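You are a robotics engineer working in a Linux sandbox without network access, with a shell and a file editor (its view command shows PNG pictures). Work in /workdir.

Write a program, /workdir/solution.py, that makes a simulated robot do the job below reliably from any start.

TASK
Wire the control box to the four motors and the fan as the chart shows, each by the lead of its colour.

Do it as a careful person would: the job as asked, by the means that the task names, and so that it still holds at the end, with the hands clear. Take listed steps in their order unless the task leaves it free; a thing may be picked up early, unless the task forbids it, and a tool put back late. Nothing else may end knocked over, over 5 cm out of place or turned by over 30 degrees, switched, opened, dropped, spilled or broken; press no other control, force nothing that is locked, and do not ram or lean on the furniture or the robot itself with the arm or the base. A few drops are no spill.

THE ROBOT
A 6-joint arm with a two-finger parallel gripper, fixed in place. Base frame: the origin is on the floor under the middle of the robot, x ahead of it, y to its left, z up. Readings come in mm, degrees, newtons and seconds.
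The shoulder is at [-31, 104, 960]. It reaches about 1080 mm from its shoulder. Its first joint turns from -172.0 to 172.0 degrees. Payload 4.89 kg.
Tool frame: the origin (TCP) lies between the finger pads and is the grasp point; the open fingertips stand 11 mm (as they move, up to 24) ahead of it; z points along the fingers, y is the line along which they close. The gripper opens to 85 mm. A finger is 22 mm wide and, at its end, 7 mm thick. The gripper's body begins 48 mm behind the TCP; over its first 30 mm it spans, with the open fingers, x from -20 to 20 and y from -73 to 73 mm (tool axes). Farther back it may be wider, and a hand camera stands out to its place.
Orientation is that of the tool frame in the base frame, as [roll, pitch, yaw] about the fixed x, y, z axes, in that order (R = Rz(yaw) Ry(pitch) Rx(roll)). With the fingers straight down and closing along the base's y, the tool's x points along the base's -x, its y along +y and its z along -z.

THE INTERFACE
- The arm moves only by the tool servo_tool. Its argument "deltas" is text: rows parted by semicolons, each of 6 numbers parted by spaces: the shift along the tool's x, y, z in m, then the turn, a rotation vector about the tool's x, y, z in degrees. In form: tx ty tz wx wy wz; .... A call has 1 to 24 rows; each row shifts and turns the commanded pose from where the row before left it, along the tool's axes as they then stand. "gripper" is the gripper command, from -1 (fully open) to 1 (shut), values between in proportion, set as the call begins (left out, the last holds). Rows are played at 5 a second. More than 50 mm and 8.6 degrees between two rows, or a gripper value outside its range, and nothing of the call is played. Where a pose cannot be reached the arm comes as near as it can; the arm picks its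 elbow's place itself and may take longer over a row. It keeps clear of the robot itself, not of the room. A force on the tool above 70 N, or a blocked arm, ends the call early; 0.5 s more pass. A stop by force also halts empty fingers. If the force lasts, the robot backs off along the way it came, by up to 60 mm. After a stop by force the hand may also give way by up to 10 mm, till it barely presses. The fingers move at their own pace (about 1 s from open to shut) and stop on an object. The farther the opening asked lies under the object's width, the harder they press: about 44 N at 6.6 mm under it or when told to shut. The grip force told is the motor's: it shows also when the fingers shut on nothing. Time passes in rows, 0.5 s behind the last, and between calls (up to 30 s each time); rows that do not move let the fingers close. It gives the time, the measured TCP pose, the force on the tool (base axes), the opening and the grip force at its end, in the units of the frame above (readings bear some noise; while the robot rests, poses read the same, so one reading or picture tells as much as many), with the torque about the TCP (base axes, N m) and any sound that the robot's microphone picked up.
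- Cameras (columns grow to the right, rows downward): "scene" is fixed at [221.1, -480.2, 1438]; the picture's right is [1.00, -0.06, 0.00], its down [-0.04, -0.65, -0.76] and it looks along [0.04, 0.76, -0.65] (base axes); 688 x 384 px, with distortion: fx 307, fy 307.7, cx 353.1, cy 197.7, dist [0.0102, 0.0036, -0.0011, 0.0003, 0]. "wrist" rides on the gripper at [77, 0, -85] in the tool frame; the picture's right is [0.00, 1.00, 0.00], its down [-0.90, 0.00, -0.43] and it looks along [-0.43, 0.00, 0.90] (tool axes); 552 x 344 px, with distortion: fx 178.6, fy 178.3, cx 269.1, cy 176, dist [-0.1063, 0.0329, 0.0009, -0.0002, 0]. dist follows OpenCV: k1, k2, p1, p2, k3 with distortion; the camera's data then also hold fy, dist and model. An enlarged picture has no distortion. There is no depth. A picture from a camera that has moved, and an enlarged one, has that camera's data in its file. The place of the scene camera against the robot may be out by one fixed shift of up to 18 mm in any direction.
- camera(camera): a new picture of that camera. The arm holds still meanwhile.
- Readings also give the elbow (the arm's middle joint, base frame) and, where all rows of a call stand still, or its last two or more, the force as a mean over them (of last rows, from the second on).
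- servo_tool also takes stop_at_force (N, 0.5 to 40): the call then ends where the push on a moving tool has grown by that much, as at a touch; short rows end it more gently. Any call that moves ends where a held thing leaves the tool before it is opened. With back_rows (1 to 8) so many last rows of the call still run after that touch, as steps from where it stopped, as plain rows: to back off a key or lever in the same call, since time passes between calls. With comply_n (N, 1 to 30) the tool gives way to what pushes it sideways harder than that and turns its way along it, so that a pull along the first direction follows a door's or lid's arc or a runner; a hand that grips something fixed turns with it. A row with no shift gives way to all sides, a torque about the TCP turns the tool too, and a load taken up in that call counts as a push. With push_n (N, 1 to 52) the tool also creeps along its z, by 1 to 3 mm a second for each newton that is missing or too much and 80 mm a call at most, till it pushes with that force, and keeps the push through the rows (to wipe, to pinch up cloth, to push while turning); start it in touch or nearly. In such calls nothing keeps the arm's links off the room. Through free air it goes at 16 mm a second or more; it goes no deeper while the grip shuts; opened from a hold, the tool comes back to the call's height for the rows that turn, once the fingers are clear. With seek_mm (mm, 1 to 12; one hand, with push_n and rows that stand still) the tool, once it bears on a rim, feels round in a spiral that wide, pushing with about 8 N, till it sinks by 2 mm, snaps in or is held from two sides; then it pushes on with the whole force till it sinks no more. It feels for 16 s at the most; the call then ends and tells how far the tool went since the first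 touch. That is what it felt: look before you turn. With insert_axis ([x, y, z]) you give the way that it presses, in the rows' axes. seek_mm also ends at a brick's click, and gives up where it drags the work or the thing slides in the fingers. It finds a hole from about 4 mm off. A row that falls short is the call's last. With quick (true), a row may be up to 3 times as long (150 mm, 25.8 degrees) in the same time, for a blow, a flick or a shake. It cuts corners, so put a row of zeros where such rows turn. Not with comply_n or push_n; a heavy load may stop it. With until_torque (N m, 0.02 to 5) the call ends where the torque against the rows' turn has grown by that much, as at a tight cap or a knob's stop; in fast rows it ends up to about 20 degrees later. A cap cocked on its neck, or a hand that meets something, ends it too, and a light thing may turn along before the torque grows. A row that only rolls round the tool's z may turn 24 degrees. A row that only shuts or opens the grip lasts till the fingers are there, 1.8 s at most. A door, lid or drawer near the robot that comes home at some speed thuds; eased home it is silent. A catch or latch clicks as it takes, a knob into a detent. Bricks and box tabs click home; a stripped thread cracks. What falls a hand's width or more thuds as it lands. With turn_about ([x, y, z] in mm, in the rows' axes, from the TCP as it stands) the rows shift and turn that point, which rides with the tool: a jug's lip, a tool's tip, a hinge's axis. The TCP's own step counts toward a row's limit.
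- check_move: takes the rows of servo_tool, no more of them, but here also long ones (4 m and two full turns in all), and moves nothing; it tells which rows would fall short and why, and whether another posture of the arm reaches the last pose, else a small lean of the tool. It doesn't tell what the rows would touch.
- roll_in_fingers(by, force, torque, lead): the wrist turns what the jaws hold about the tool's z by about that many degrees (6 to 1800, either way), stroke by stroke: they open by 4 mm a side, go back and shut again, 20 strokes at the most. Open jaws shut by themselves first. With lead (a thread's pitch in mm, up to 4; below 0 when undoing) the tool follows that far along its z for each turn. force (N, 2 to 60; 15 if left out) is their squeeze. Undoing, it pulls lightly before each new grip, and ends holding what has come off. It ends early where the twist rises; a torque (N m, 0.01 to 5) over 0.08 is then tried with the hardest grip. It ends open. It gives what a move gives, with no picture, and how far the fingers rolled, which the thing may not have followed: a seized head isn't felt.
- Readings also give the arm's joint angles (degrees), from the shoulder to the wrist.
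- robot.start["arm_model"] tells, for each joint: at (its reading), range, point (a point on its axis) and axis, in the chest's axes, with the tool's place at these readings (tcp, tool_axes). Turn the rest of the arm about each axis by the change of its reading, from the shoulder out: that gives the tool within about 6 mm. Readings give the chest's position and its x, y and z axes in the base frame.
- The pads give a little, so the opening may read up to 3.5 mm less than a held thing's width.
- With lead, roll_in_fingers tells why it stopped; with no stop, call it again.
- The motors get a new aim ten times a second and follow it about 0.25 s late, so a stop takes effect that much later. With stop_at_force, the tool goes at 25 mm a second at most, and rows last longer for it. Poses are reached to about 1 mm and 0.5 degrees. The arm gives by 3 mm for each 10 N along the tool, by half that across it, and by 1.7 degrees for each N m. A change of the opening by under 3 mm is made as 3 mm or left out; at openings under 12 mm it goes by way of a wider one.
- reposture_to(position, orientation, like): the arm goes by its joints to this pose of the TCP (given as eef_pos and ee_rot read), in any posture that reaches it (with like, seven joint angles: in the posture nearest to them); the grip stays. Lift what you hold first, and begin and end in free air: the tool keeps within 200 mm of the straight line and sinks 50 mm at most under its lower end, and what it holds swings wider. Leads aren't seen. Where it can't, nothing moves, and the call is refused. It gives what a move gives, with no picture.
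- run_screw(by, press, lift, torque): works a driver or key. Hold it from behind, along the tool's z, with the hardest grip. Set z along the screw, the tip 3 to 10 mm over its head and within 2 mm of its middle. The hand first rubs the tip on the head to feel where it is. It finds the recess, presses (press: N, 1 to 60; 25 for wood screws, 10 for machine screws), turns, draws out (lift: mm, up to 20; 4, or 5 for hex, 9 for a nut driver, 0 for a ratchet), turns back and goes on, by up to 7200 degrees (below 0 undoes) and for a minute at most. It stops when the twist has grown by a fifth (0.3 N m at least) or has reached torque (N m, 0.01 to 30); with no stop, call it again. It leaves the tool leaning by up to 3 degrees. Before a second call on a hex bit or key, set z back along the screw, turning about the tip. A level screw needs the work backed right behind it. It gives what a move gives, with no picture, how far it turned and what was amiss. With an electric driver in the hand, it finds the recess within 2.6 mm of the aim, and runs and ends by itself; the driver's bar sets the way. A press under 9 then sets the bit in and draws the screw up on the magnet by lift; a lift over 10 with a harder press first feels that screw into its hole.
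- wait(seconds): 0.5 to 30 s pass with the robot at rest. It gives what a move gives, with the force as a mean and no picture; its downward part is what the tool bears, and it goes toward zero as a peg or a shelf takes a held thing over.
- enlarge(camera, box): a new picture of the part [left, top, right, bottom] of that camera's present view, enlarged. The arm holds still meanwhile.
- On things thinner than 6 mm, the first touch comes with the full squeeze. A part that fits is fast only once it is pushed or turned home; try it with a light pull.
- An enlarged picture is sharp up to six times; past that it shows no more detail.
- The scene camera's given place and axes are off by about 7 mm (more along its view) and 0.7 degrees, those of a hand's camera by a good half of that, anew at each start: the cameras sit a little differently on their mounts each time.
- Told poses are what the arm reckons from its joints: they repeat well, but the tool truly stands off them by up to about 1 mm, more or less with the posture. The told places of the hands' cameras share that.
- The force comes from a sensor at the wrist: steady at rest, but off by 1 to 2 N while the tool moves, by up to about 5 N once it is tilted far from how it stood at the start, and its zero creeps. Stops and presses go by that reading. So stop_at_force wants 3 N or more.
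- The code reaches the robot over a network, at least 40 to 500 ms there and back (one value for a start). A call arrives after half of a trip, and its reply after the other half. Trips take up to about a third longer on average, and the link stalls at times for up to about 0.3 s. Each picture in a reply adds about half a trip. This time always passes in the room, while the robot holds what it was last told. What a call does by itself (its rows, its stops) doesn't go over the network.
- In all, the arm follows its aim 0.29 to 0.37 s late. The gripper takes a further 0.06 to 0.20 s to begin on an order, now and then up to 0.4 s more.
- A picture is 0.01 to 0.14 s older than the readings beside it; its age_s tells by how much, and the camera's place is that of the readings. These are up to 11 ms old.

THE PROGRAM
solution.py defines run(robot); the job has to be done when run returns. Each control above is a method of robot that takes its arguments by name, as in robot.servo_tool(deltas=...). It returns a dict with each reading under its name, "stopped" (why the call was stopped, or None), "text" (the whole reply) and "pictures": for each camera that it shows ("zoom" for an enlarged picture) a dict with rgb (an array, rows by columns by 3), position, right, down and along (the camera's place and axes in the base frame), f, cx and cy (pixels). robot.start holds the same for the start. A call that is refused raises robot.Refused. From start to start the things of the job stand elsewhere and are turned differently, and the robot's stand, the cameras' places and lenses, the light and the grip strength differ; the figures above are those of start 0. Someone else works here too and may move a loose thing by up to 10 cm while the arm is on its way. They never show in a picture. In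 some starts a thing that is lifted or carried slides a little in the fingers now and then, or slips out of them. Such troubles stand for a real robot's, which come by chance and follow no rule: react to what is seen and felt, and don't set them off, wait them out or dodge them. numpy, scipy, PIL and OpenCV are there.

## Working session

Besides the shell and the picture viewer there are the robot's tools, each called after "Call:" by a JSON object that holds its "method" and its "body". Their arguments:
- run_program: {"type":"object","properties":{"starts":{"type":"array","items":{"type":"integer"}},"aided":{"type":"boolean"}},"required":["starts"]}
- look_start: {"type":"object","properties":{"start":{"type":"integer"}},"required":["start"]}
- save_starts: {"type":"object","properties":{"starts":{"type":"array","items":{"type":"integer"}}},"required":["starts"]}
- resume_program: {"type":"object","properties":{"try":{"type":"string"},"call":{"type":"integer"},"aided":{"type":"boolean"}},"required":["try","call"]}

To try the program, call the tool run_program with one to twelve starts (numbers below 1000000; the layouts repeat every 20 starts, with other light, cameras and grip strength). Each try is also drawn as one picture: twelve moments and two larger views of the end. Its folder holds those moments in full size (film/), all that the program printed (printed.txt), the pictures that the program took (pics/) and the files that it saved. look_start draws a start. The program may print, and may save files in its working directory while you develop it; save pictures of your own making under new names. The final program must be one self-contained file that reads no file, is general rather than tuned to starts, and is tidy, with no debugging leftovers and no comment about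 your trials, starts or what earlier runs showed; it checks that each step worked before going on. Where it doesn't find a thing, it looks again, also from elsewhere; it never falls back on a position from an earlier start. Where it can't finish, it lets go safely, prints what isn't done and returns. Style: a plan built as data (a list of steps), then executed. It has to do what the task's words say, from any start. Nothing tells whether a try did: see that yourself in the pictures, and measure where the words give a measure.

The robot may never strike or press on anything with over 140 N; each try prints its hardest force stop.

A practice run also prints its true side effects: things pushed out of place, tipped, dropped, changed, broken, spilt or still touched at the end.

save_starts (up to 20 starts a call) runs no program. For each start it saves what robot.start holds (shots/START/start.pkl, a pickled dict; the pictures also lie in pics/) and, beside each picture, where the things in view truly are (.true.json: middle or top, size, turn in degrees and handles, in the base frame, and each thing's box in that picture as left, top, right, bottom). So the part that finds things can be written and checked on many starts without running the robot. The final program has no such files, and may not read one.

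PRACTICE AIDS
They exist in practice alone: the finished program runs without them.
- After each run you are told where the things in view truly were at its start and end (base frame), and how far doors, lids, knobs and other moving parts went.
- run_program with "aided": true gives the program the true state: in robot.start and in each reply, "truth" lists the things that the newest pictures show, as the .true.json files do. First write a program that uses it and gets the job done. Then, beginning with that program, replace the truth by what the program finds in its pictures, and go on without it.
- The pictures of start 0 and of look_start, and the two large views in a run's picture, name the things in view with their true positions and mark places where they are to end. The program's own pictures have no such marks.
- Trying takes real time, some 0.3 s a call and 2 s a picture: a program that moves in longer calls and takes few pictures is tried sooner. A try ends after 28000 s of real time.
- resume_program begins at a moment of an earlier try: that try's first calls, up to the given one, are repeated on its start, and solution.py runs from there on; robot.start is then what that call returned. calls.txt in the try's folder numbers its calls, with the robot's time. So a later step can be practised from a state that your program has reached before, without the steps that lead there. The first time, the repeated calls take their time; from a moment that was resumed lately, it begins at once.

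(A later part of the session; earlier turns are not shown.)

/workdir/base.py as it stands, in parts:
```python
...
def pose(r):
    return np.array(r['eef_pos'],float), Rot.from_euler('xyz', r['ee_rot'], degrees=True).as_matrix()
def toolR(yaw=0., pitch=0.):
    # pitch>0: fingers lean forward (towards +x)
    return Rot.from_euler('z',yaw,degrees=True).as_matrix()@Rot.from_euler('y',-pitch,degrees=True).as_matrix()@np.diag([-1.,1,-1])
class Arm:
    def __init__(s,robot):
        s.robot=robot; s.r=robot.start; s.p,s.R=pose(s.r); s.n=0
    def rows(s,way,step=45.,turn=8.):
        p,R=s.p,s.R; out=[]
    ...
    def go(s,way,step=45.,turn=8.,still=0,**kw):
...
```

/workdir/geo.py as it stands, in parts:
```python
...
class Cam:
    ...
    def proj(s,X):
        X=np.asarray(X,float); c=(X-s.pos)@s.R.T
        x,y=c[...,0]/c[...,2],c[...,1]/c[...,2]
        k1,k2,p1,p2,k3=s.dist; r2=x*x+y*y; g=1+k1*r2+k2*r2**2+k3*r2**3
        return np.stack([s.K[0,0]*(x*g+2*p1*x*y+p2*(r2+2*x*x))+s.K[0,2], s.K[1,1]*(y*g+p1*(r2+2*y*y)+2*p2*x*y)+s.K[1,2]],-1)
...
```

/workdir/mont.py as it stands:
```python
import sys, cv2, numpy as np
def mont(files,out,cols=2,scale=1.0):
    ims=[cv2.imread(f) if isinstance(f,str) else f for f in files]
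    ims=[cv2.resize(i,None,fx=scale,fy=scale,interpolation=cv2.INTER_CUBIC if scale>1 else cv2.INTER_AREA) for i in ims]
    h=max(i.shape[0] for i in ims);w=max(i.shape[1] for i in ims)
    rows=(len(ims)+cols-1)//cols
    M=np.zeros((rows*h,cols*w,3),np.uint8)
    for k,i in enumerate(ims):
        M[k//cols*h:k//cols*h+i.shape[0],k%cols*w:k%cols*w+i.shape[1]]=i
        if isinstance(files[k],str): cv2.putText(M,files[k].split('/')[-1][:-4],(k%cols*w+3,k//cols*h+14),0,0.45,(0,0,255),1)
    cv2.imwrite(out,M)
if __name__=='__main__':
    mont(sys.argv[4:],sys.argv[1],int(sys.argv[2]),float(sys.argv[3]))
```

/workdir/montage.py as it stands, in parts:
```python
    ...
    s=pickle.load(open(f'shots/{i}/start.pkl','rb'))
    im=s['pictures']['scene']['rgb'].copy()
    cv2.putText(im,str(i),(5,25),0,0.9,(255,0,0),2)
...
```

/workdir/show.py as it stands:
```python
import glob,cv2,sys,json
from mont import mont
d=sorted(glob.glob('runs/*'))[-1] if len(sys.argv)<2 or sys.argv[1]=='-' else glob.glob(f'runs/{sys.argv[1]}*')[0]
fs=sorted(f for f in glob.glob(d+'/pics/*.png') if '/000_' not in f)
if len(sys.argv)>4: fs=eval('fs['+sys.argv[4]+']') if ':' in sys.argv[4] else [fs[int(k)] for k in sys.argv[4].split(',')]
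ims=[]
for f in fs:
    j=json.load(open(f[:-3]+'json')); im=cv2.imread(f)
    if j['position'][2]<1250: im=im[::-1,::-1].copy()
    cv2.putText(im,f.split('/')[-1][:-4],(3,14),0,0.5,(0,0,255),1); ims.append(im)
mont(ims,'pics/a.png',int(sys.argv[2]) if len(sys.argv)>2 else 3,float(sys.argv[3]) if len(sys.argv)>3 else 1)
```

Call:
{"method": "run_program", "body": {"starts": [0], "aided": true}}

```text
start 0: the program ran to its end; ended at 86 s after 119 calls; force stops 0; side effects: none; picture: runs/006_start0/film.png
truly, at the start (base frame, mm): red lead middle [534.0, 335.0, 743.0]; red plug middle [631.0, 396.0, 748.0], turned -78.0 degrees; red plug middle [650.0, 322.0, 748.0], turned -76.0 degrees; green lead middle [494.0, 224.0, 743.0]; green plug middle [605.0, 257.0, 748.0], turned -90.0 degrees; green plug middle [601.0, 184.0, 748.0], turned -95.0 degrees; blue lead middle [547.0, 38.0, 743.0]; blue plug middle [647.0, 97.0, 748.0], turned -79.0 degrees; blue plug middle [662.0, 23.0, 748.0], turned -79.0 degrees; yellow lead middle [457.0, -132.0, 743.0]; yellow plug middle [554.0, -69.0, 748.0], turned -77.0 degrees; yellow plug middle [572.0, -143.0, 748.0], turned -77.0 degrees; black lead middle [552.0, -217.0, 743.0]; black plug middle [655.0, -163.0, 748.0], turned -81.0 degrees; black plug middle [666.0, -238.0, 748.0], turned -81.0 degrees
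truly, at the end (base frame, mm): red lead middle [534.0, 335.0, 743.0]; red plug middle [650.0, 322.0, 748.0], turned -76.0 degrees; green lead middle [494.0, 224.0, 743.0]; green plug middle [605.0, 257.0, 748.0], turned -90.0 degrees; green plug middle [601.0, 184.0, 748.0], turned -95.0 degrees; blue lead middle [547.0, 38.0, 743.0]; blue plug middle [647.0, 97.0, 748.0], turned -79.0 degrees; blue plug middle [662.0, 23.0, 748.0], turned -79.0 degrees; yellow lead middle [457.0, -132.0, 743.0]; yellow plug middle [554.0, -69.0, 748.0], turned -77.0 degrees; yellow plug middle [572.0, -143.0, 748.0], turned -77.0 degrees; black lead middle [552.0, -217.0, 743.0]; black plug middle [655.0, -163.0, 748.0], turned -81.0 degrees; black plug middle [666.0, -238.0, 748.0], turned -81.0 degrees; wiring chart middle [933.0, 177.0, 873.0], turned -90.0 degrees
```

```bash
cd /workdir; d=$(ls -d runs/* | tail -1); python3 - <<E
from geo import *
from base import *
out=pickle.load(open('$d/out.pkl','rb'))
R=toolR(0,20)
cmd=np.zeros(3);cw=np.zeros(3);ref=None
for d,w,r,z in out:
    c=Cam(z['pictures']['zoom']); cmd+=d; cw+=R@w
    g=c.rgb.mean(2).astype(np.float32)
    if ref is None:
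        ref=g; p0=np.array(r['eef_pos']);c0=c
        u,v=c.proj([707,79,773]).astype(int); T=g[v-40:v+40,u-60:u+60]
    m=cv2.matchTemplate(g,T,cv2.TM_CCOEFF_NORMED); j,i=np.unravel_index(m.argmax(),m.shape)
    sub=lambda a,b,c:0.5*(a-c)/(a-2*b+c)
    uv=np.array([i+sub(*m[j,i-1:i+2])+60,j+sub(*m[j-1:j+2,i])+40])
    def hit(c):
        ray=c.ray(uv)[0]; return (c.pos+ray*(707-c.pos[0])/ray[0])[1:]
    p,Q=pose(r)
    print(np.round(cmd[1:],1),np.round(cw[1:],1),'read',np.round(p-p0,1),np.round(np.degrees(Rot.from_matrix(Q@R.T).as_rotvec()),1),'cam',np.round(c.pos-c0.pos,1),'img',np.round([79,773]-hit(c0),2),'pt',np.round(hit(c)-[79,773],2))
E
```

```text
[0. 0.] [0. 0.] read [0. 0. 0.] [-0.2 -0.1 -0.1] cam [0. 0. 0.] img [0.15 0.14] pt [-0.15 -0.14]
[0.3 0. ] [0. 0.] read [0. 0. 0.] [-0.2 -0.1 -0.1] cam [0. 0. 0.] img [0.17 0.13] pt [-0.15 -0.13]
[0.6 0. ] [0. 0.] read [ 0.1  0.8 -0.1] [-0.2 -0.1 -0.1] cam [-0.2  0.8  0. ] img [1.2  0.16] pt [-0.37 -0.25]
[0.9 0. ] [0. 0.] read [ 0.1  0.8 -0.1] [-0.2 -0.1 -0.1] cam [-0.2  0.8  0. ] img [1.16 0.17] pt [-0.33 -0.26]
[1.2 0. ] [0. 0.] read [ 0.1  0.8 -0.2] [-0.2 -0.1 -0.1] cam [-0.2  0.8  0. ] img [1.18 0.16] pt [-0.34 -0.25]
[1.5 0. ] [0. 0.] read [0.4 1.7 0.1] [-0.2 -0.1 -0.1] cam [-0.1  1.8  0.1] img [2.24 0.22] pt [-0.41 -0.18]
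[1.8 0. ] [0. 0.] read [0.4 1.8 0. ] [-0.2 -0.1 -0.1] cam [-0.1  1.7  0.1] img [2.17 0.22] pt [-0.43 -0.16]
[1.5 0. ] [0. 0.] read [0.4 1.7 0. ] [-0.2 -0.1 -0.1] cam [-0.1  1.7  0.1] img [2.19 0.19] pt [-0.43 -0.14]
[1.2 0. ] [0. 0.] read [ 0.1  0.8 -0.3] [-0.2 -0.1 -0.1] cam [-0.4  0.7  0. ] img [1.14 0.16] pt [-0.39 -0.35]
[0.9 0. ] [0. 0.] read [ 0.1  0.9 -0.3] [-0.2 -0.1 -0.1] cam [-0.4  0.8  0. ] img [1.17 0.13] pt [-0.33 -0.34]
[0.6 0. ] [0. 0.] read [ 0.1  0.9 -0.3] [-0.2 -0.1 -0.1] cam [-0.4  0.8  0. ] img [1.17 0.16] pt [-0.32 -0.35]
[0.3 0. ] [0. 0.] read [ 0.1  0.9 -0.3] [-0.2 -0.1 -0.1] cam [-0.4  0.8  0. ] img [1.18 0.15] pt [-0.33 -0.36]
[-0.  0.] [0. 0.] read [ 0.3 -0.3 -0.1] [-0.2 -0.1 -0.1] cam [-0.2 -0.1 -0.2] img [0.14 0.15] pt [-0.17 -0.43]
[-0.3  0. ] [0. 0.] read [ 0.3 -0.2 -0.1] [-0.2 -0.1 -0.1] cam [-0.2 -0.1 -0.2] img [0.16 0.12] pt [-0.18 -0.41]
[-0.6  0. ] [0. 0.] read [ 0.3 -0.2 -0.1] [-0.2 -0.1 -0.1] cam [-0.2 -0.1 -0.2] img [0.15 0.13] pt [-0.19 -0.42]
[-0.6  0.3] [0. 0.] read [ 0.3 -0.2 -0.1] [-0.2 -0.1 -0.1] cam [-0.2 -0.1 -0.2] img [0.16 0.11] pt [-0.19 -0.4 ]
[-0.6  0.6] [0. 0.] read [ 0.3 -0.2 -0.1] [-0.2 -0.1 -0.1] cam [-0.2 -0.1 -0.2] img [0.15 0.12] pt [-0.19 -0.41]
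[-0.6  0.9] [0. 0.] read [ 0.2 -0.2  0.9] [-0.2 -0.1 -0.1] cam [-0.1  0.1  1.1] img [0.16 1.17] pt [ 0.01 -0.09]
[-0.6  1.2] [0. 0.] read [ 0.2 -0.2  0.8] [-0.2 -0.1 -0.1] cam [-0.1  0.1  1.1] img [0.14 1.12] pt [ 0.01 -0.05]
[-0.6  1.5] [0. 0.] read [ 0.2 -0.2  0.8] [-0.2 -0.1 -0.1] cam [-0.1  0.1  1.1] img [0.15 1.12] pt [ 0.02 -0.05]
[-0.6  1.8] [0. 0.] read [ 0.1 -0.2  2. ] [-0.2 -0.1 -0.1] cam [-0.2 -0.3  1.9] img [0.12 2.16] pt [-0.36 -0.32]
[-0.6  1.5] [0. 0.] read [ 0.  -0.2  1.9] [-0.2 -0.1 -0.1] cam [-0.2 -0.3  1.9] img [0.13 2.13] pt [-0.36 -0.29]
[-0.6  1.2] [0. 0.] read [ 0.  -0.1  0.7] [-0.2 -0.1 -0.1] cam [-0.5  0.   0.8] img [0.13 1.03] pt [-0.11 -0.52]
[-0.6  0.9] [0. 0.] read [ 0.1 -0.1  0.7] [-0.2 -0.1 -0.1] cam [-0.4  0.   0.9] img [0.13 1.12] pt [-0.11 -0.45]
[-0.6  0.6] [0. 0.] read [ 0.1 -0.1  0.7] [-0.2 -0.1 -0.1] cam [-0.4  0.   0.9] img [0.12 1.12] pt [-0.1  -0.46]
[-0.6  0.3] [0. 0.] read [ 0.1 -0.4 -0.2] [-0.2 -0.1 -0.1] cam [-0.3 -0.3 -0.1] img [0.12 0.01] pt [-0.35 -0.22]
[-0.6 -0. ] [0. 0.] read [ 0.2 -0.4 -0.2] [-0.2 -0.1 -0.1] cam [-0.2 -0.4  0. ] img [0.11 0.09] pt [-0.44 -0.14]
[-0.6 -0.3] [0. 0.] read [ 0.2 -0.4 -0.2] [-0.2 -0.1 -0.1] cam [-0.2 -0.3  0. ] img [0.13 0.09] pt [-0.36 -0.14]
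[-0.6 -0.6] [0. 0.] read [ 0.2 -0.4 -0.2] [-0.2 -0.1 -0.1] cam [-0.2 -0.4  0. ] img [0.11 0.09] pt [-0.44 -0.14]Traceback (most recent call last):
  File "<stdin>", line 14, in <module>
TypeError: <lambda>() missing 1 required positional argument: 'c'
```

```bash
cd /workdir; d=$(ls -d runs/* | tail -1); python3 - <<E
from geo import *
from base import *
out=pickle.load(open('$d/out.pkl','rb'))
R=toolR(0,20)
cmd=np.zeros(3);cw=np.zeros(3);ref=None
for k,(d,w,r,z) in enumerate(out):
    c=Cam(z['pictures']['zoom']); cmd+=d; cw+=R@w
    g=c.rgb.mean(2).astype(np.float32)
    if ref is None:
        ref=g; p0=np.array(r['eef_pos']);c0=c;print(p0)
        u,v=c.proj([707,79,773]).astype(int); T=g[v-30:v+30,u-50:u+50];print(u,v,g.shape)
    m=cv2.matchTemplate(g,T,cv2.TM_CCOEFF_NORMED); j,i=np.unravel_index(m.argmax(),m.shape)
    sub=lambda a,b,c:0.5*(a-c)/(a-2*b+c)
    try: uv=np.array([i+sub(*m[j,i-1:i+2])+50,j+sub(*m[j-1:j+2,i])+30])
    except: continue
    def hit(c):
        ray=c.ray(uv)[0]; return (c.pos+ray*(707-c.pos[0])/ray[0])[1:]
    p,Q=pose(r)
    if k>28: print(np.round(cmd[1:],1),np.round(cw[1:],1),'read',np.round(p-p0,1),np.round(np.degrees(Rot.from_matrix(Q@R.T).as_rotvec()),1),'img',np.round([79,773]-hit(c0),2),'pt',np.round(hit(c)-[79,773],2))
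E
```

```text
[669.4  79.8 800.1]
272 303 (347, 552)
[ 2.4 -0.6] [0. 0.] read [ 0.3  1.8 -1.1] [-0.2 -0.1 -0.1] img [ 2.16 -0.88] pt [-0.28 -0.04]
[-0.6 -0.6] [0. 0.] read [ 0.  -0.2 -1.2] [-0.2 -0.1 -0.1] img [ 0.06 -0.9 ] pt [-0.16 -0.28]
[-3.6 -0.6] [0. 0.] read [ 0.9 -3.5 -1.2] [-0.2 -0.1 -0.1] img [-3.14 -0.46] pt [-0.29 -0.06]
[-0.6 -0.6] [0. 0.] read [ 1.  -0.6 -1.2] [-0.2 -0.1 -0.1] img [ 0.   -0.33] pt [-0.29 -0.27]
[-0.6  2.4] [0. 0.] read [ 0.9 -0.3  1.8] [-0.2 -0.1 -0.1] img [-0.    2.72] pt [-0.13 -0.11]
[-0.6 -0.6] [0. 0.] read [ 0.9 -0.5 -0.3] [-0.2 -0.1 -0.1] img [-0.03  0.5 ] pt [-0.2  -0.34]
[-0.6 -0.6] [0. 0.] read [ 0.9 -0.4 -1.1] [-0.2 -0.1 -0.1] img [-0.07 -0.41] pt [-0.19 -0.15]
[-0.6 -0.6] [0.1 0. ] read [ 0.9 -0.4 -1.1] [-0.2 -0.1 -0.1] img [-0.07 -0.43] pt [-0.19 -0.14]
[-0.6 -0.6] [0.2 0. ] read [ 0.9 -0.4 -1.1] [-0.2 -0.1 -0.1] img [-0.07 -0.43] pt [-0.2  -0.14]
[-0.6 -0.6] [0.3 0. ] read [ 0.9 -0.5 -1.1] [-0.2  0.5 -0.1] img [-0.07 -0.8 ] pt [-0.26 -0.23]
[-0.6 -0.6] [0.4 0. ] read [ 0.9 -0.5 -1.1] [-0.2  0.4 -0.1] img [-0.06 -0.82] pt [-0.17 -0.19]
[-0.6 -0.6] [0.5 0. ] read [ 0.9 -0.4 -1.1] [-0.2  0.4 -0.1] img [-0.08 -0.8 ] pt [-0.25 -0.21]
[-0.6 -0.6] [0.4 0. ] read [ 0.9 -0.5 -1.1] [-0.2  0.4 -0.1] img [-0.06 -0.81] pt [-0.17 -0.21]
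[-0.6 -0.6] [0.3 0. ] read [ 0.9 -0.4 -1.1] [-0.2  0.4 -0.1] img [-0.08 -0.81] pt [-0.25 -0.2 ]
[-0.6 -0.6] [0.2 0. ] read [ 0.9 -0.4 -1.1] [-0.2  0.4 -0.1] img [-0.07 -0.8 ] pt [-0.16 -0.21]
[-0.6 -0.6] [0.1 0. ] read [ 0.9 -0.5 -1.1] [-0.2 -0.1 -0.1] img [-0.1  -0.41] pt [-0.21  0.05]
[-0.6 -0.6] [0. 0.] read [ 0.8 -0.5 -1.1] [-0.2 -0.1 -0.1] img [-0.1  -0.39] pt [-0.21  0.05]
[-0.6 -0.6] [-0.1  0. ] read [ 0.9 -0.5 -1.1] [-0.2 -0.1 -0.1] img [-0.08 -0.42] pt [-0.23  0.02]
[-0.6 -0.6] [-0.1  0.1] read [ 0.8 -0.5 -1.1] [-0.2 -0.1 -0.1] img [-0.1 -0.4] pt [-0.22  0.06]
[-0.6 -0.6] [-0.1  0.2] read [ 0.9 -0.5 -1.1] [-0.2 -0.1 -0.1] img [-0.09 -0.4 ] pt [-0.23  0.06]
[-0.6 -0.6] [-0.1  0.3] read [ 0.9 -0.5 -1.1] [-0.2 -0.1 -0.1] img [-0.09 -0.42] pt [-0.23  0.02]
[-0.6 -0.6] [-0.1  0.4] read [ 0.8 -0.5 -1.1] [-0.2 -0.1 -0.1] img [-0.1  -0.39] pt [-0.23  0.05]
[-0.6 -0.6] [-0.1  0.5] read [ 0.8 -0.5 -1.1] [-0.2 -0.1  0.4] img [ 0.21 -0.4 ] pt [-0.33 -0.16]
[-0.6 -0.6] [-0.1  0.4] read [ 0.9 -0.5 -1.1] [-0.2 -0.1  0.4] img [ 0.22 -0.43] pt [-0.34 -0.2 ]
[-0.6 -0.6] [-0.1  0.3] read [ 0.8 -0.5 -1.1] [-0.2 -0.1  0.4] img [ 0.2  -0.41] pt [-0.33 -0.15]
[-0.6 -0.6] [-0.1  0.2] read [ 0.9 -0.5 -1.1] [-0.2 -0.1 -0.1] img [-0.11 -0.39] pt [-0.35 -0.03]
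[-0.6 -0.6] [-0.1  0.1] read [ 0.9 -0.5 -1.1] [-0.2 -0.1 -0.1] img [-0.12 -0.4 ] pt [-0.44 -0.03]
[-0.6 -0.6] [-0.1  0. ] read [ 0.9 -0.5 -1.1] [-0.2 -0.1 -0.1] img [-0.12 -0.39] pt [-0.44 -0.04]
[-0.6 -0.6] [-0.1 -0.1] read [ 0.9 -0.5 -1.1] [-0.2 -0.1 -0.1] img [-0.12 -0.39] pt [-0.44 -0.04]
```

```bash
cd /workdir; python3 - <<'E'
from geo import *
out=pickle.load(open('runs/003_start0/out.pkl','rb'))
Z=[Cam(o['pictures']['zoom']) for o in out[2::2]]
f=lambda x,y:(551-x,346-y)
def hit(c,uv):
    r=c.ray(uv)[0]; return np.round(c.pos+r*(706-c.pos[0])/r[0],1)
print(hit(Z[0],f(231,129)),hit(Z[0],f(515,128)),hit(Z[1],f(838-552,129)),hit(Z[6],f(68,821-694)),hit(Z[6],f(412,821-694)))
print('rim',hit(Z[1],f(812-552,116)),hit(Z[1],f(864-552,142)),'box',hit(Z[1],f(737-552,25)),hit(Z[1],f(926-552,224)),'label',hit(Z[1],f(821-552,45)),hit(Z[1],f(856-552,83)))
print('ctl',hit(Z[2],f(1520-1104,224)),hit(Z[2],f(1540-1104,28)),hit(Z[4],f(578-552,568-347)))
E
sed -i 's/        s.p,s.R=pose(s.r)\n        return s.r//' base.py
python3 - <<'E'
s=open('/workdir/base.py').read()
s=s.replace("        s.p,s.R=pose(s.r)\n        return s.r","        s.p,s.R=pose(s.r) if s.r['stopped'] or 'push_n' in kw else (p,R)\n        return s.r")
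s+='''
def rep(tag,r):
    print(tag,r['eef_pos'],r['ee_rot'],r['wrist_force'],r['width'],r['stopped'],[l for l in r['text'].split('\\n') if l.split(':')[0] not in ('time_s','eef_pos','ee_rot','wrist_force','mean force','wrist_torque','width','grasp_force','joint angles','elbow','chest position','chest axes') and not l.startswith('joints allow')])
def g(w): return 1-2*w/85
'''
open('/workdir/base.py','w').write(s)
E
cat base.py > solution.py; cat >> solution.py <<'E'
def run(robot):
    a=Arm(robot)
    def shot(box=(205,150,335,260)):
        return robot.enlarge(camera='wrist',box=list(box))
    P=20
    for c,yaw,S,seek in [((647,97,748.),11,(710,79.5,776),0),((662,23,748.),11,(710,-96+2.5,776-2),1)]:
        c=np.array(c);S=np.array(S)
        d=np.array([np.cos(np.radians(yaw)),np.sin(np.radians(yaw)),0])
        R=toolR(yaw,P)
        tcp=c-9*d-R[:,2]*18; tcp[2]=768.5
        r=a.go([(tcp+[-0,0,60],R)],gripper=g(40),still=1)
        r=a.go([(tcp,R)],step=15,still=1);rep('down',r)
        r=a.go([],still=3,gripper=1);rep('grip',r)
        off=c-a.p
        off=np.array([off@d,0,off[2]])
        R=toolR(0,P)
        pre=S-off-[22+5,0,0]
        r=a.go([(tcp+[0,0,30],None),(pre-[10,0,0],R),(pre,R)],step=20,still=2);rep('pre',r)
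        shot()
        if seek:
            r=a.go([],still=3,push_n=25,seek_mm=5,insert_axis=[float(v) for v in R.T@[1,0,0]]);rep('seek',r)
        else:
          for k in range(14):
            r=a.go([(pre+[4+2*k,0,0],R)],still=2);rep(f'in{k}',r)
            if abs(r['wrist_force'][0])>40: break
          a.p,a.R=pose(r); r=a.go([],still=2);rep('rest',r)
        shot()
        r=a.go([],still=3,gripper=g(30));rep('open',r)
        r=a.go([(a.p+[-10,0,50],None)],still=1);rep('up',r)
        shot((180,90,360,200))
E
```

```text
[ 706.  -186.6  772.6] [ 706.  -264.6  772.8] [ 706.  -102.   772.8] [706.  358.3 772.5] [706.  263.3 772.5]
rim [706.  -94.9 777. ] [ 706.  -109.3  768.5] box [706.  -76.3 804. ] [ 706.  -128.6  739. ] label [706.  -97.5 798.5] [ 706.  -106.7  787.3]
ctl [706.  -41.3 739.1] [706.  -39.9 803.3] [706.  196.  738.8]
```

```bash
cd /workdir; sed -i 's/-96+2.5/-100.7+2.5/' solution.py
```

```text
(no output)
```

Call:
{"method": "run_program", "body": {"starts": [0], "aided": true}}

```text
start 0: the program ran to its end; ended at 58 s after 33 calls; force stops 0; side effects: none; picture: runs/007_start0/film.png
truly, at the start (base frame, mm): red lead middle [534.0, 335.0, 743.0]; red plug middle [631.0, 396.0, 748.0], turned -78.0 degrees; red plug middle [650.0, 322.0, 748.0], turned -76.0 degrees; green lead middle [494.0, 224.0, 743.0]; green plug middle [605.0, 257.0, 748.0], turned -90.0 degrees; green plug middle [601.0, 184.0, 748.0], turned -95.0 degrees; blue lead middle [547.0, 38.0, 743.0]; blue plug middle [647.0, 97.0, 748.0], turned -79.0 degrees; blue plug middle [662.0, 23.0, 748.0], turned -79.0 degrees; yellow lead middle [457.0, -132.0, 743.0]; yellow plug middle [554.0, -69.0, 748.0], turned -77.0 degrees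; yellow plug middle [572.0, -143.0, 748.0], turned -77.0 degrees; black lead middle [552.0, -217.0, 743.0]; black plug middle [655.0, -163.0, 748.0], turned -81.0 degrees; black plug middle [666.0, -238.0, 748.0], turned -81.0 degrees
truly, at the end (base frame, mm): red lead middle [534.0, 335.0, 743.0]; green lead middle [494.0, 224.0, 743.0]; green plug middle [601.0, 184.0, 748.0], turned -95.0 degrees; blue lead middle [592.0, -2.0, 758.0]; blue plug middle [697.0, 80.0, 776.0], turned -90.0 degrees; blue plug middle [692.0, -100.0, 778.0], turned -90.0 degrees; yellow lead middle [457.0, -132.0, 743.0]; yellow plug middle [554.0, -69.0, 748.0], turned -77.0 degrees; yellow plug middle [572.0, -143.0, 748.0], turned -77.0 degrees; black lead middle [552.0, -217.0, 743.0]; black plug middle [655.0, -163.0, 748.0], turned -81.0 degrees; black plug middle [666.0, -238.0, 748.0], turned -81.0 degrees; wiring chart middle [933.0, 177.0, 873.0], turned -90.0 degrees
down [632.1, 93.6, 768.1] [180.0, 19.9, -169.2] [-0.5, -0.9, 0.5] 40.8 None []
grip [632.0, 93.6, 768.2] [180.0, 19.9, -169.2] [-0.1, -0.7, 0.9] 18.1 None []
pre [667.8, 79.0, 796.0] [179.9, 19.9, 180.0] [0.1, -0.5, 0.6] 18.1 None []
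in0 [671.7, 78.6, 796.4] [179.9, 19.9, -179.9] [-0.4, -0.2, 0.5] 18.1 None []
in1 [673.4, 78.8, 796.4] [179.9, 19.8, -179.9] [-1.9, -0.5, 0.9] 18.1 None []
in2 [673.9, 79.1, 796.5] [179.9, 19.6, -179.9] [-7.8, 0.3, 1.5] 18.1 None []
in3 [674.4, 79.5, 796.5] [179.9, 19.4, -179.9] [-10.9, 0.2, 2.2] 18.1 None []
in4 [676.3, 80.2, 796.6] [179.8, 19.3, -179.9] [-12.6, 1.0, 2.6] 18.1 None []
in5 [676.9, 80.1, 796.6] [179.8, 19.2, -179.8] [-16.6, 2.3, 2.9] 18.1 None []
in6 [677.5, 80.0, 796.9] [179.8, 19.0, -179.8] [-19.9, 2.4, 3.5] 18.1 None []
in7 [677.7, 80.0, 796.9] [179.8, 18.9, -179.8] [-25.2, 2.2, 6.2] 18.1 None []
in8 [682.1, 80.2, 796.7] [179.8, 19.2, 180.0] [-19.6, 0.1, 5.4] 18.1 None ['heard: snap']
in9 [682.1, 80.2, 796.7] [179.8, 19.1, 179.9] [-25.7, 1.6, 5.0] 18.1 None []
in10 [682.2, 80.2, 796.7] [179.7, 18.9, 180.0] [-30.9, 1.9, 6.0] 18.1 None []
in11 [682.4, 80.2, 796.8] [179.9, 18.5, -180.0] [-37.0, -1.0, 7.1] 18.1 None []
in12 [682.6, 80.1, 796.5] [179.9, 18.1, -180.0] [-41.8, -0.6, 7.5] 18.1 None []
rest [682.7, 80.1, 796.5] [179.9, 18.1, -180.0] [-41.6, -0.7, 7.4] 18.1 None []
open [682.6, 80.1, 796.5] [179.9, 18.1, -180.0] [-0.4, -0.6, 0.8] 29.7 None []
up [684.2, 78.9, 845.6] [-180.0, 19.9, 180.0] [0.3, -0.7, 0.3] 29.7 None []
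down [661.8, 19.5, 766.6] [-179.6, 21.8, -169.0] [0.1, -0.6, 0.7] 39.7 None []
grip [661.7, 19.5, 766.7] [-179.6, 21.8, -169.0] [-0.1, -0.6, 1.0] 18.1 None []
pre [682.1, -99.0, 794.1] [-179.8, 21.9, -180.0] [-0.2, -0.4, 0.0] 18.1 None []
seek [692.8, -100.0, 796.6] [179.7, 16.0, 180.0] [-1.4, -0.4, 0.9] 18.1 stopped in row 3: it sank and bears again, or is held from two sides; the commanded pose is now the measured one ['the tool went since the first touch: [3.8, -0.2, 2.0]', 'stopped in row 3: it sank and bears again, or is held from two sides; the commanded pose is now the measured one']
open [692.8, -100.0, 796.6] [179.7, 16.0, 180.0] [-0.3, -0.6, 0.4] 29.7 None []
up [683.2, -100.6, 846.6] [179.7, 16.0, 180.0] [-0.2, -0.8, -0.1] 29.7 None []
```

```bash
cd /workdir; python3 show.py
```

```text
(no output)
```

View /workdir/pics/a.png

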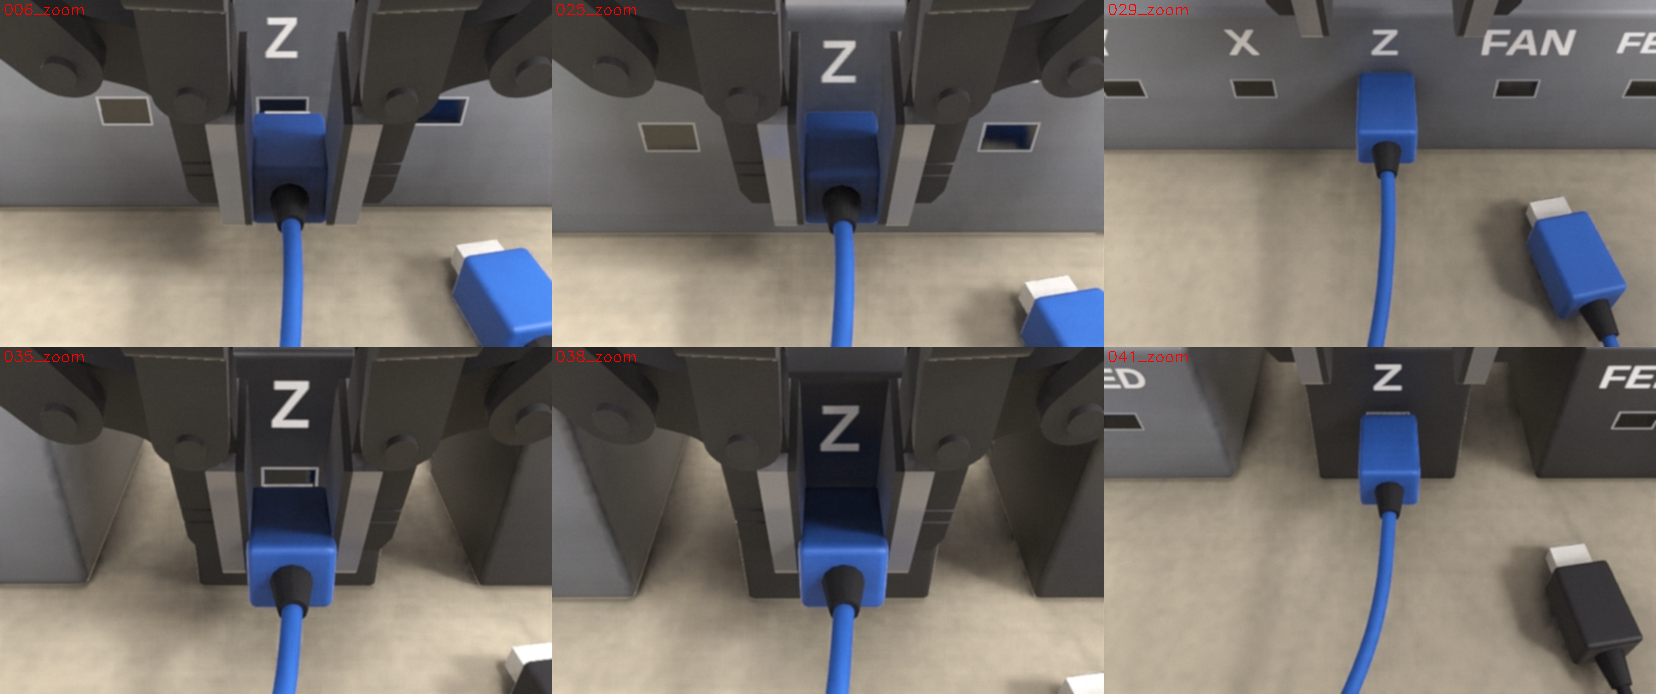

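```bash
cd /workdir; mkdir -p src; cat > src/10_core.py <<'E'
"""Wire the control box to the four motors and the fan, as the chart on the bench shows.

Lengths are in mm, angles in degrees and forces in N, all in the robot's base frame.
"""
import itertools
from dataclasses import dataclass, field

import cv2
import numpy as np
from scipy import ndimage
from scipy.optimize import least_squares, linear_sum_assignment
from scipy.spatial.transform import Rotation

UP = np.array([0.0, 0.0, 1.0])

# The hand.
FULL_OPENING = 85.0
CAMERA_IN_TOOL = np.array([77.0, 0.0, -85.0])


class Trouble(Exception):
    """A step did not work out."""


# ---------------------------------------------------------------- geometry

def unit(v):
    return v / np.linalg.norm(v, axis=-1, keepdims=True)


def turn(rotvec):
    return Rotation.from_rotvec(rotvec, degrees=True).as_matrix()


def heading(yaw):
    """Axes (ahead, left, up) as columns, turned by yaw about the vertical."""
    return turn([0.0, 0.0, yaw])


def yaw_of(v):
    return float(np.degrees(np.arctan2(v[1], v[0])))


def wrap(angle):
    return (angle + 180.0) % 360.0 - 180.0


def tool_axes(yaw, lean):
    """Fingers down, leaning ahead by `lean`, and closing across the direction `yaw`."""
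    return heading(yaw) @ turn([0.0, -lean, 0.0]) @ np.diag([-1.0, 1.0, -1.0])


class View:
    """One picture with its camera model; `mount` corrects the camera's told place and axes."""

    def __init__(self, picture, mount=np.zeros(6)):
        self.picture = picture
        self.rgb = np.ascontiguousarray(picture["rgb"])
        told = np.array([picture["right"], picture["down"], picture["along"]], float)
        self.position = np.array(picture["position"], float) + mount[:3] @ told
        self.axes = turn(mount[3:]) @ told
        self.focal = np.array([picture["f"], picture.get("fy", picture["f"])], float)
        self.middle = np.array([picture["cx"], picture["cy"]], float)
        self.dist = np.array(picture.get("dist", np.zeros(5)), float)

    def project(self, points):
        c = (np.asarray(points, float) - self.position) @ self.axes.T
        depth = np.maximum(c[..., 2], 1e-3)
        x, y = np.clip(c[..., 0] / depth, -4, 4), np.clip(c[..., 1] / depth, -4, 4)
        if self.dist.any():
            k1, k2, p1, p2, k3 = self.dist
            r2 = x * x + y * y
            gain = 1 + k1 * r2 + k2 * r2 ** 2 + k3 * r2 ** 3
            x, y = (x * gain + 2 * p1 * x * y + p2 * (r2 + 2 * x * x),
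                    y * gain + p1 * (r2 + 2 * y * y) + 2 * p2 * x * y)
        return np.stack([x, y], -1) * self.focal + self.middle

    def shows(self, pixels, margin=0):
        height, width = self.rgb.shape[:2]
        return ((pixels[..., 0] >= margin) & (pixels[..., 0] <= width - 1 - margin)
                & (pixels[..., 1] >= margin) & (pixels[..., 1] <= height - 1 - margin))

    def sample(self, points):
        """Colours at a grid of points in space, and which of these the picture shows."""
        pixels = self.project(points).astype(np.float32)
        colours = cv2.remap(self.rgb.astype(np.float32), pixels[..., 0], pixels[..., 1],
                            cv2.INTER_LINEAR, borderMode=cv2.BORDER_REPLICATE)
        return colours, self.shows(pixels)


def plane_grid(origin, across, down, columns, rows):
    """Points origin + column * across + row * down, as an image."""
    return (np.asarray(origin, float) + np.asarray(columns, float)[None, :, None] * across
            + np.asarray(rows, float)[:, None, None] * down)


# ---------------------------------------------------------------- the arm

class Hand:
    """Moves the tool along straight lines and keeps track of the commanded pose."""

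    def __init__(self, robot):
        self.robot = robot
        self.reading = robot.start
        self.position, self.axes = self.measured()
        self.lens = robot.start["pictures"]["wrist"]
        self.mount = np.zeros(6)
        self.heard = ""

    def measured(self):
        return (np.array(self.reading["eef_pos"], float),
                Rotation.from_euler("xyz", self.reading["ee_rot"], degrees=True).as_matrix())

    @property
    def width(self):
        return float(self.reading["width"])

    @property
    def force(self):
        return np.array(self.reading.get("mean force", self.reading["wrist_force"]), float)

    def rows(self, way, step):
        """Rows through the waypoints (position, axes), each with the pose that it ends in."""
        position, axes, rows = self.position, self.axes, []
        for goal, goal_axes in way:
            shift = np.asarray(goal, float) - position
            rotvec = Rotation.from_matrix(axes.T @ goal_axes).as_rotvec(degrees=True)
            count = int(max(np.linalg.norm(shift) / step, np.linalg.norm(rotvec) / 8.0)) + 1
            for _ in range(count):
                row = np.r_[axes.T @ shift / count / 1000.0, rotvec / count]
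                position, axes = position + shift / count, axes @ turn(rotvec / count)
                rows.append((row, position, axes))
        return rows

    def move(self, way=(), step=45.0, rest=1, opening=None, **options):
        """Go through the waypoints, then rest for some rows. Returns why it stopped early, or None."""
        rows = self.rows(way, step)
        rows += [(np.zeros(6), *(rows[-1][1:] if rows else (self.position, self.axes)))] * rest
        if opening is not None:
            options["gripper"] = 1.0 - 2.0 * opening / FULL_OPENING
        self.heard = ""
        for first in range(0, len(rows), 24):
            part = rows[first:first + 24]
            self.reading = self.robot.servo_tool(deltas=self.as_text(part), **options)
            self.heard += " ".join(line for line in self.reading["text"].splitlines() if line.startswith("heard"))
            if self.reading["stopped"]:
                self.position, self.axes = self.measured()
                return self.reading["stopped"]
            self.position, self.axes = part[-1][1:]
        return None

    @staticmethod
    def as_text(rows):
        return ";".join(" ".join(f"{v:.6f}" for v in row) for row, _, _ in rows)

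    def shift(self, by, **options):
        return self.move([(self.position + by, self.axes)], **options)

    def put_camera(self, place, yaw, lean, **options):
        axes = tool_axes(yaw, lean)
        return self.move([(place - axes @ CAMERA_IN_TOOL, axes)], **options)

    def look(self, box=None):
        """A wrist picture: all of it, or the part `box` enlarged."""
        if box is None:
            return View(self.robot.camera(camera="wrist")["pictures"]["wrist"], self.mount)
        box = [int(round(v)) for v in box]
        return View(self.robot.enlarge(camera="wrist", box=box)["pictures"]["zoom"], self.mount)
E
cat src/10_core.py > solution.py; cat >> solution.py <<'E'

def run(robot):
    h=Hand(robot)
    for y in (120,-120):
        h.put_camera(np.array([430.,y,1180]),0,20,opening=85)
        h.look()
        h.look([131,22,407,194])
    h.put_camera(np.array([430.,0,1180]),0,45,opening=85)
    h.look([131,22,407,194])
E
```

```text
(no output)
```

Call:
{"method": "run_program", "body": {"starts": [9,11,17], "aided": true}}

```text
start 9: the program ran to its end; ended at 7 s after 8 calls; force stops 0; side effects: none; picture: runs/008_start9/film.png
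truly, at the start (base frame, mm): red lead middle [758.0, 292.0, 743.0]; red plug middle [860.0, 348.0, 748.0], turned -80.0 degrees; red plug middle [873.0, 273.0, 748.0], turned -80.0 degrees; green lead middle [707.0, 173.0, 743.0]; green plug middle [822.0, 188.0, 748.0], turned -102.0 degrees; green plug middle [806.0, 114.0, 748.0], turned -102.0 degrees; blue lead middle [734.0, 14.0, 743.0]; blue plug middle [849.0, -4.0, 748.0], turned -118.0 degrees; blue plug middle [813.0, -71.0, 748.0], turned -118.0 degrees; yellow lead middle [754.0, -173.0, 743.0]; yellow plug middle [866.0, -144.0, 748.0], turned -95.0 degrees; yellow plug middle [860.0, -219.0, 748.0], turned -95.0 degrees; black lead middle [724.0, -315.0, 743.0]; black plug middle [838.0, -333.0, 748.0], turned -118.0 degrees; black plug middle [802.0, -400.0, 748.0], turned -118.0 degrees
truly, at the end (base frame, mm): red lead middle [758.0, 292.0, 743.0]; red plug middle [860.0, 348.0, 748.0], turned -80.0 degrees; red plug middle [873.0, 273.0, 748.0], turned -80.0 degrees; green lead middle [707.0, 173.0, 743.0]; green plug middle [822.0, 188.0, 748.0], turned -102.0 degrees; green plug middle [806.0, 114.0, 748.0], turned -102.0 degrees; blue lead middle [734.0, 14.0, 743.0]; blue plug middle [849.0, -4.0, 748.0], turned -118.0 degrees; blue plug middle [813.0, -71.0, 748.0], turned -118.0 degrees; yellow lead middle [754.0, -173.0, 743.0]; yellow plug middle [866.0, -144.0, 748.0], turned -95.0 degrees; yellow plug middle [860.0, -219.0, 748.0], turned -95.0 degrees; black lead middle [724.0, -315.0, 743.0]; black plug middle [838.0, -333.0, 748.0], turned -118.0 degrees; black plug middle [802.0, -400.0, 748.0], turned -118.0 degrees

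start 11: the program ran to its end; ended at 7 s after 8 calls; force stops 0; side effects: none; picture: runs/008_start11/film.png
truly, at the start (base frame, mm): red lead middle [510.0, 221.0, 744.0]; red plug middle [599.0, 294.0, 748.0], turned -68.0 degrees; red plug middle [627.0, 224.0, 748.0], turned -70.0 degrees; green lead middle [485.0, 121.0, 744.0]; green plug middle [599.0, 100.0, 748.0], turned -118.0 degrees; green plug middle [563.0, 36.0, 748.0], turned -120.0 degrees; blue lead middle [513.0, -122.0, 743.0]; blue plug middle [604.0, -54.0, 748.0], turned -77.0 degrees; blue plug middle [632.0, -127.0, 748.0], turned -74.0 degrees; yellow lead middle [451.0, -146.0, 744.0]; yellow plug middle [563.0, -119.0, 748.0], turned -95.0 degrees; yellow plug middle [558.0, -195.0, 748.0], turned -97.0 degrees; black lead middle [449.0, -275.0, 743.0]; black plug middle [560.0, -309.0, 748.0], turned -126.0 degrees; black plug middle [515.0, -370.0, 748.0], turned -126.0 degrees; wiring chart middle [954.0, 0.0, 873.0], turned -92.0 degrees
truly, at the end (base frame, mm): red lead middle [510.0, 221.0, 744.0]; red plug middle [599.0, 294.0, 748.0], turned -68.0 degrees; red plug middle [627.0, 224.0, 748.0], turned -70.0 degrees; green lead middle [485.0, 121.0, 744.0]; green plug middle [599.0, 100.0, 748.0], turned -118.0 degrees; green plug middle [563.0, 36.0, 748.0], turned -120.0 degrees; blue lead middle [513.0, -122.0, 743.0]; blue plug middle [604.0, -54.0, 748.0], turned -77.0 degrees; blue plug middle [632.0, -127.0, 748.0], turned -74.0 degrees; yellow lead middle [451.0, -146.0, 744.0]; yellow plug middle [563.0, -119.0, 748.0], turned -95.0 degrees; yellow plug middle [558.0, -195.0, 748.0], turned -97.0 degrees; black lead middle [449.0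, -275.0, 743.0]; black plug middle [560.0, -309.0, 748.0], turned -126.0 degrees; black plug middle [515.0, -370.0, 748.0], turned -126.0 degrees

start 17: the program ran to its end; ended at 8 s after 8 calls; force stops 0; side effects: none; picture: runs/008_start17/film.png
truly, at the start (base frame, mm): red lead middle [693.0, 147.0, 743.0]; red plug middle [766.0, 237.0, 748.0], turned -58.0 degrees; red plug middle [806.0, 172.0, 748.0], turned -58.0 degrees; green lead middle [591.0, -59.0, 743.0]; green plug middle [701.0, -25.0, 748.0], turned -92.0 degrees; green plug middle [699.0, -101.0, 748.0], turned -92.0 degrees; blue lead middle [659.0, -122.0, 744.0]; blue plug middle [770.0, -108.0, 748.0], turned -99.0 degrees; blue plug middle [758.0, -183.0, 748.0], turned -99.0 degrees; yellow lead middle [638.0, -330.0, 744.0]; yellow plug middle [722.0, -252.0, 748.0], turned -64.0 degrees; yellow plug middle [751.0, -313.0, 748.0], turned -63.0 degrees; black lead middle [690.0, -413.0, 743.0]; black plug middle [807.0, -411.0, 748.0], turned -104.0 degrees; black plug middle [781.0, -482.0, 748.0], turned -109.0 degrees
truly, at the end (base frame, mm): red lead middle [693.0, 147.0, 743.0]; red plug middle [766.0, 237.0, 748.0], turned -58.0 degrees; red plug middle [806.0, 172.0, 748.0], turned -58.0 degrees; green lead middle [591.0, -59.0, 743.0]; green plug middle [701.0, -25.0, 748.0], turned -92.0 degrees; green plug middle [699.0, -101.0, 748.0], turned -92.0 degrees; blue lead middle [659.0, -122.0, 744.0]; blue plug middle [770.0, -108.0, 748.0], turned -99.0 degrees; blue plug middle [758.0, -183.0, 748.0], turned -99.0 degrees; yellow lead middle [638.0, -330.0, 744.0]; yellow plug middle [722.0, -252.0, 748.0], turned -64.0 degrees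; yellow plug middle [751.0, -313.0, 748.0], turned -63.0 degrees; black lead middle [690.0, -413.0, 743.0]; black plug middle [807.0, -411.0, 748.0], turned -104.0 degrees; black plug middle [781.0, -482.0, 748.0], turned -109.0 degrees
```

```bash
cd /workdir; ls runs; python3 - <<'E'
import glob,cv2
from mont import mont
ims=[]
for d in sorted(glob.glob('runs/*'))[-3:]:
    fs=sorted(glob.glob(d+'/pics/*.png'))[2:]
    ims+=[cv2.imread(fs[k])[::-1,::-1] for k in (0,3,4)]
mont(ims,'pics/a.png',3)
E
```

```text
002_start0
003_start0
004_start0
005_start0
006_start0
007_start0
008_start11
008_start17
008_start9
```

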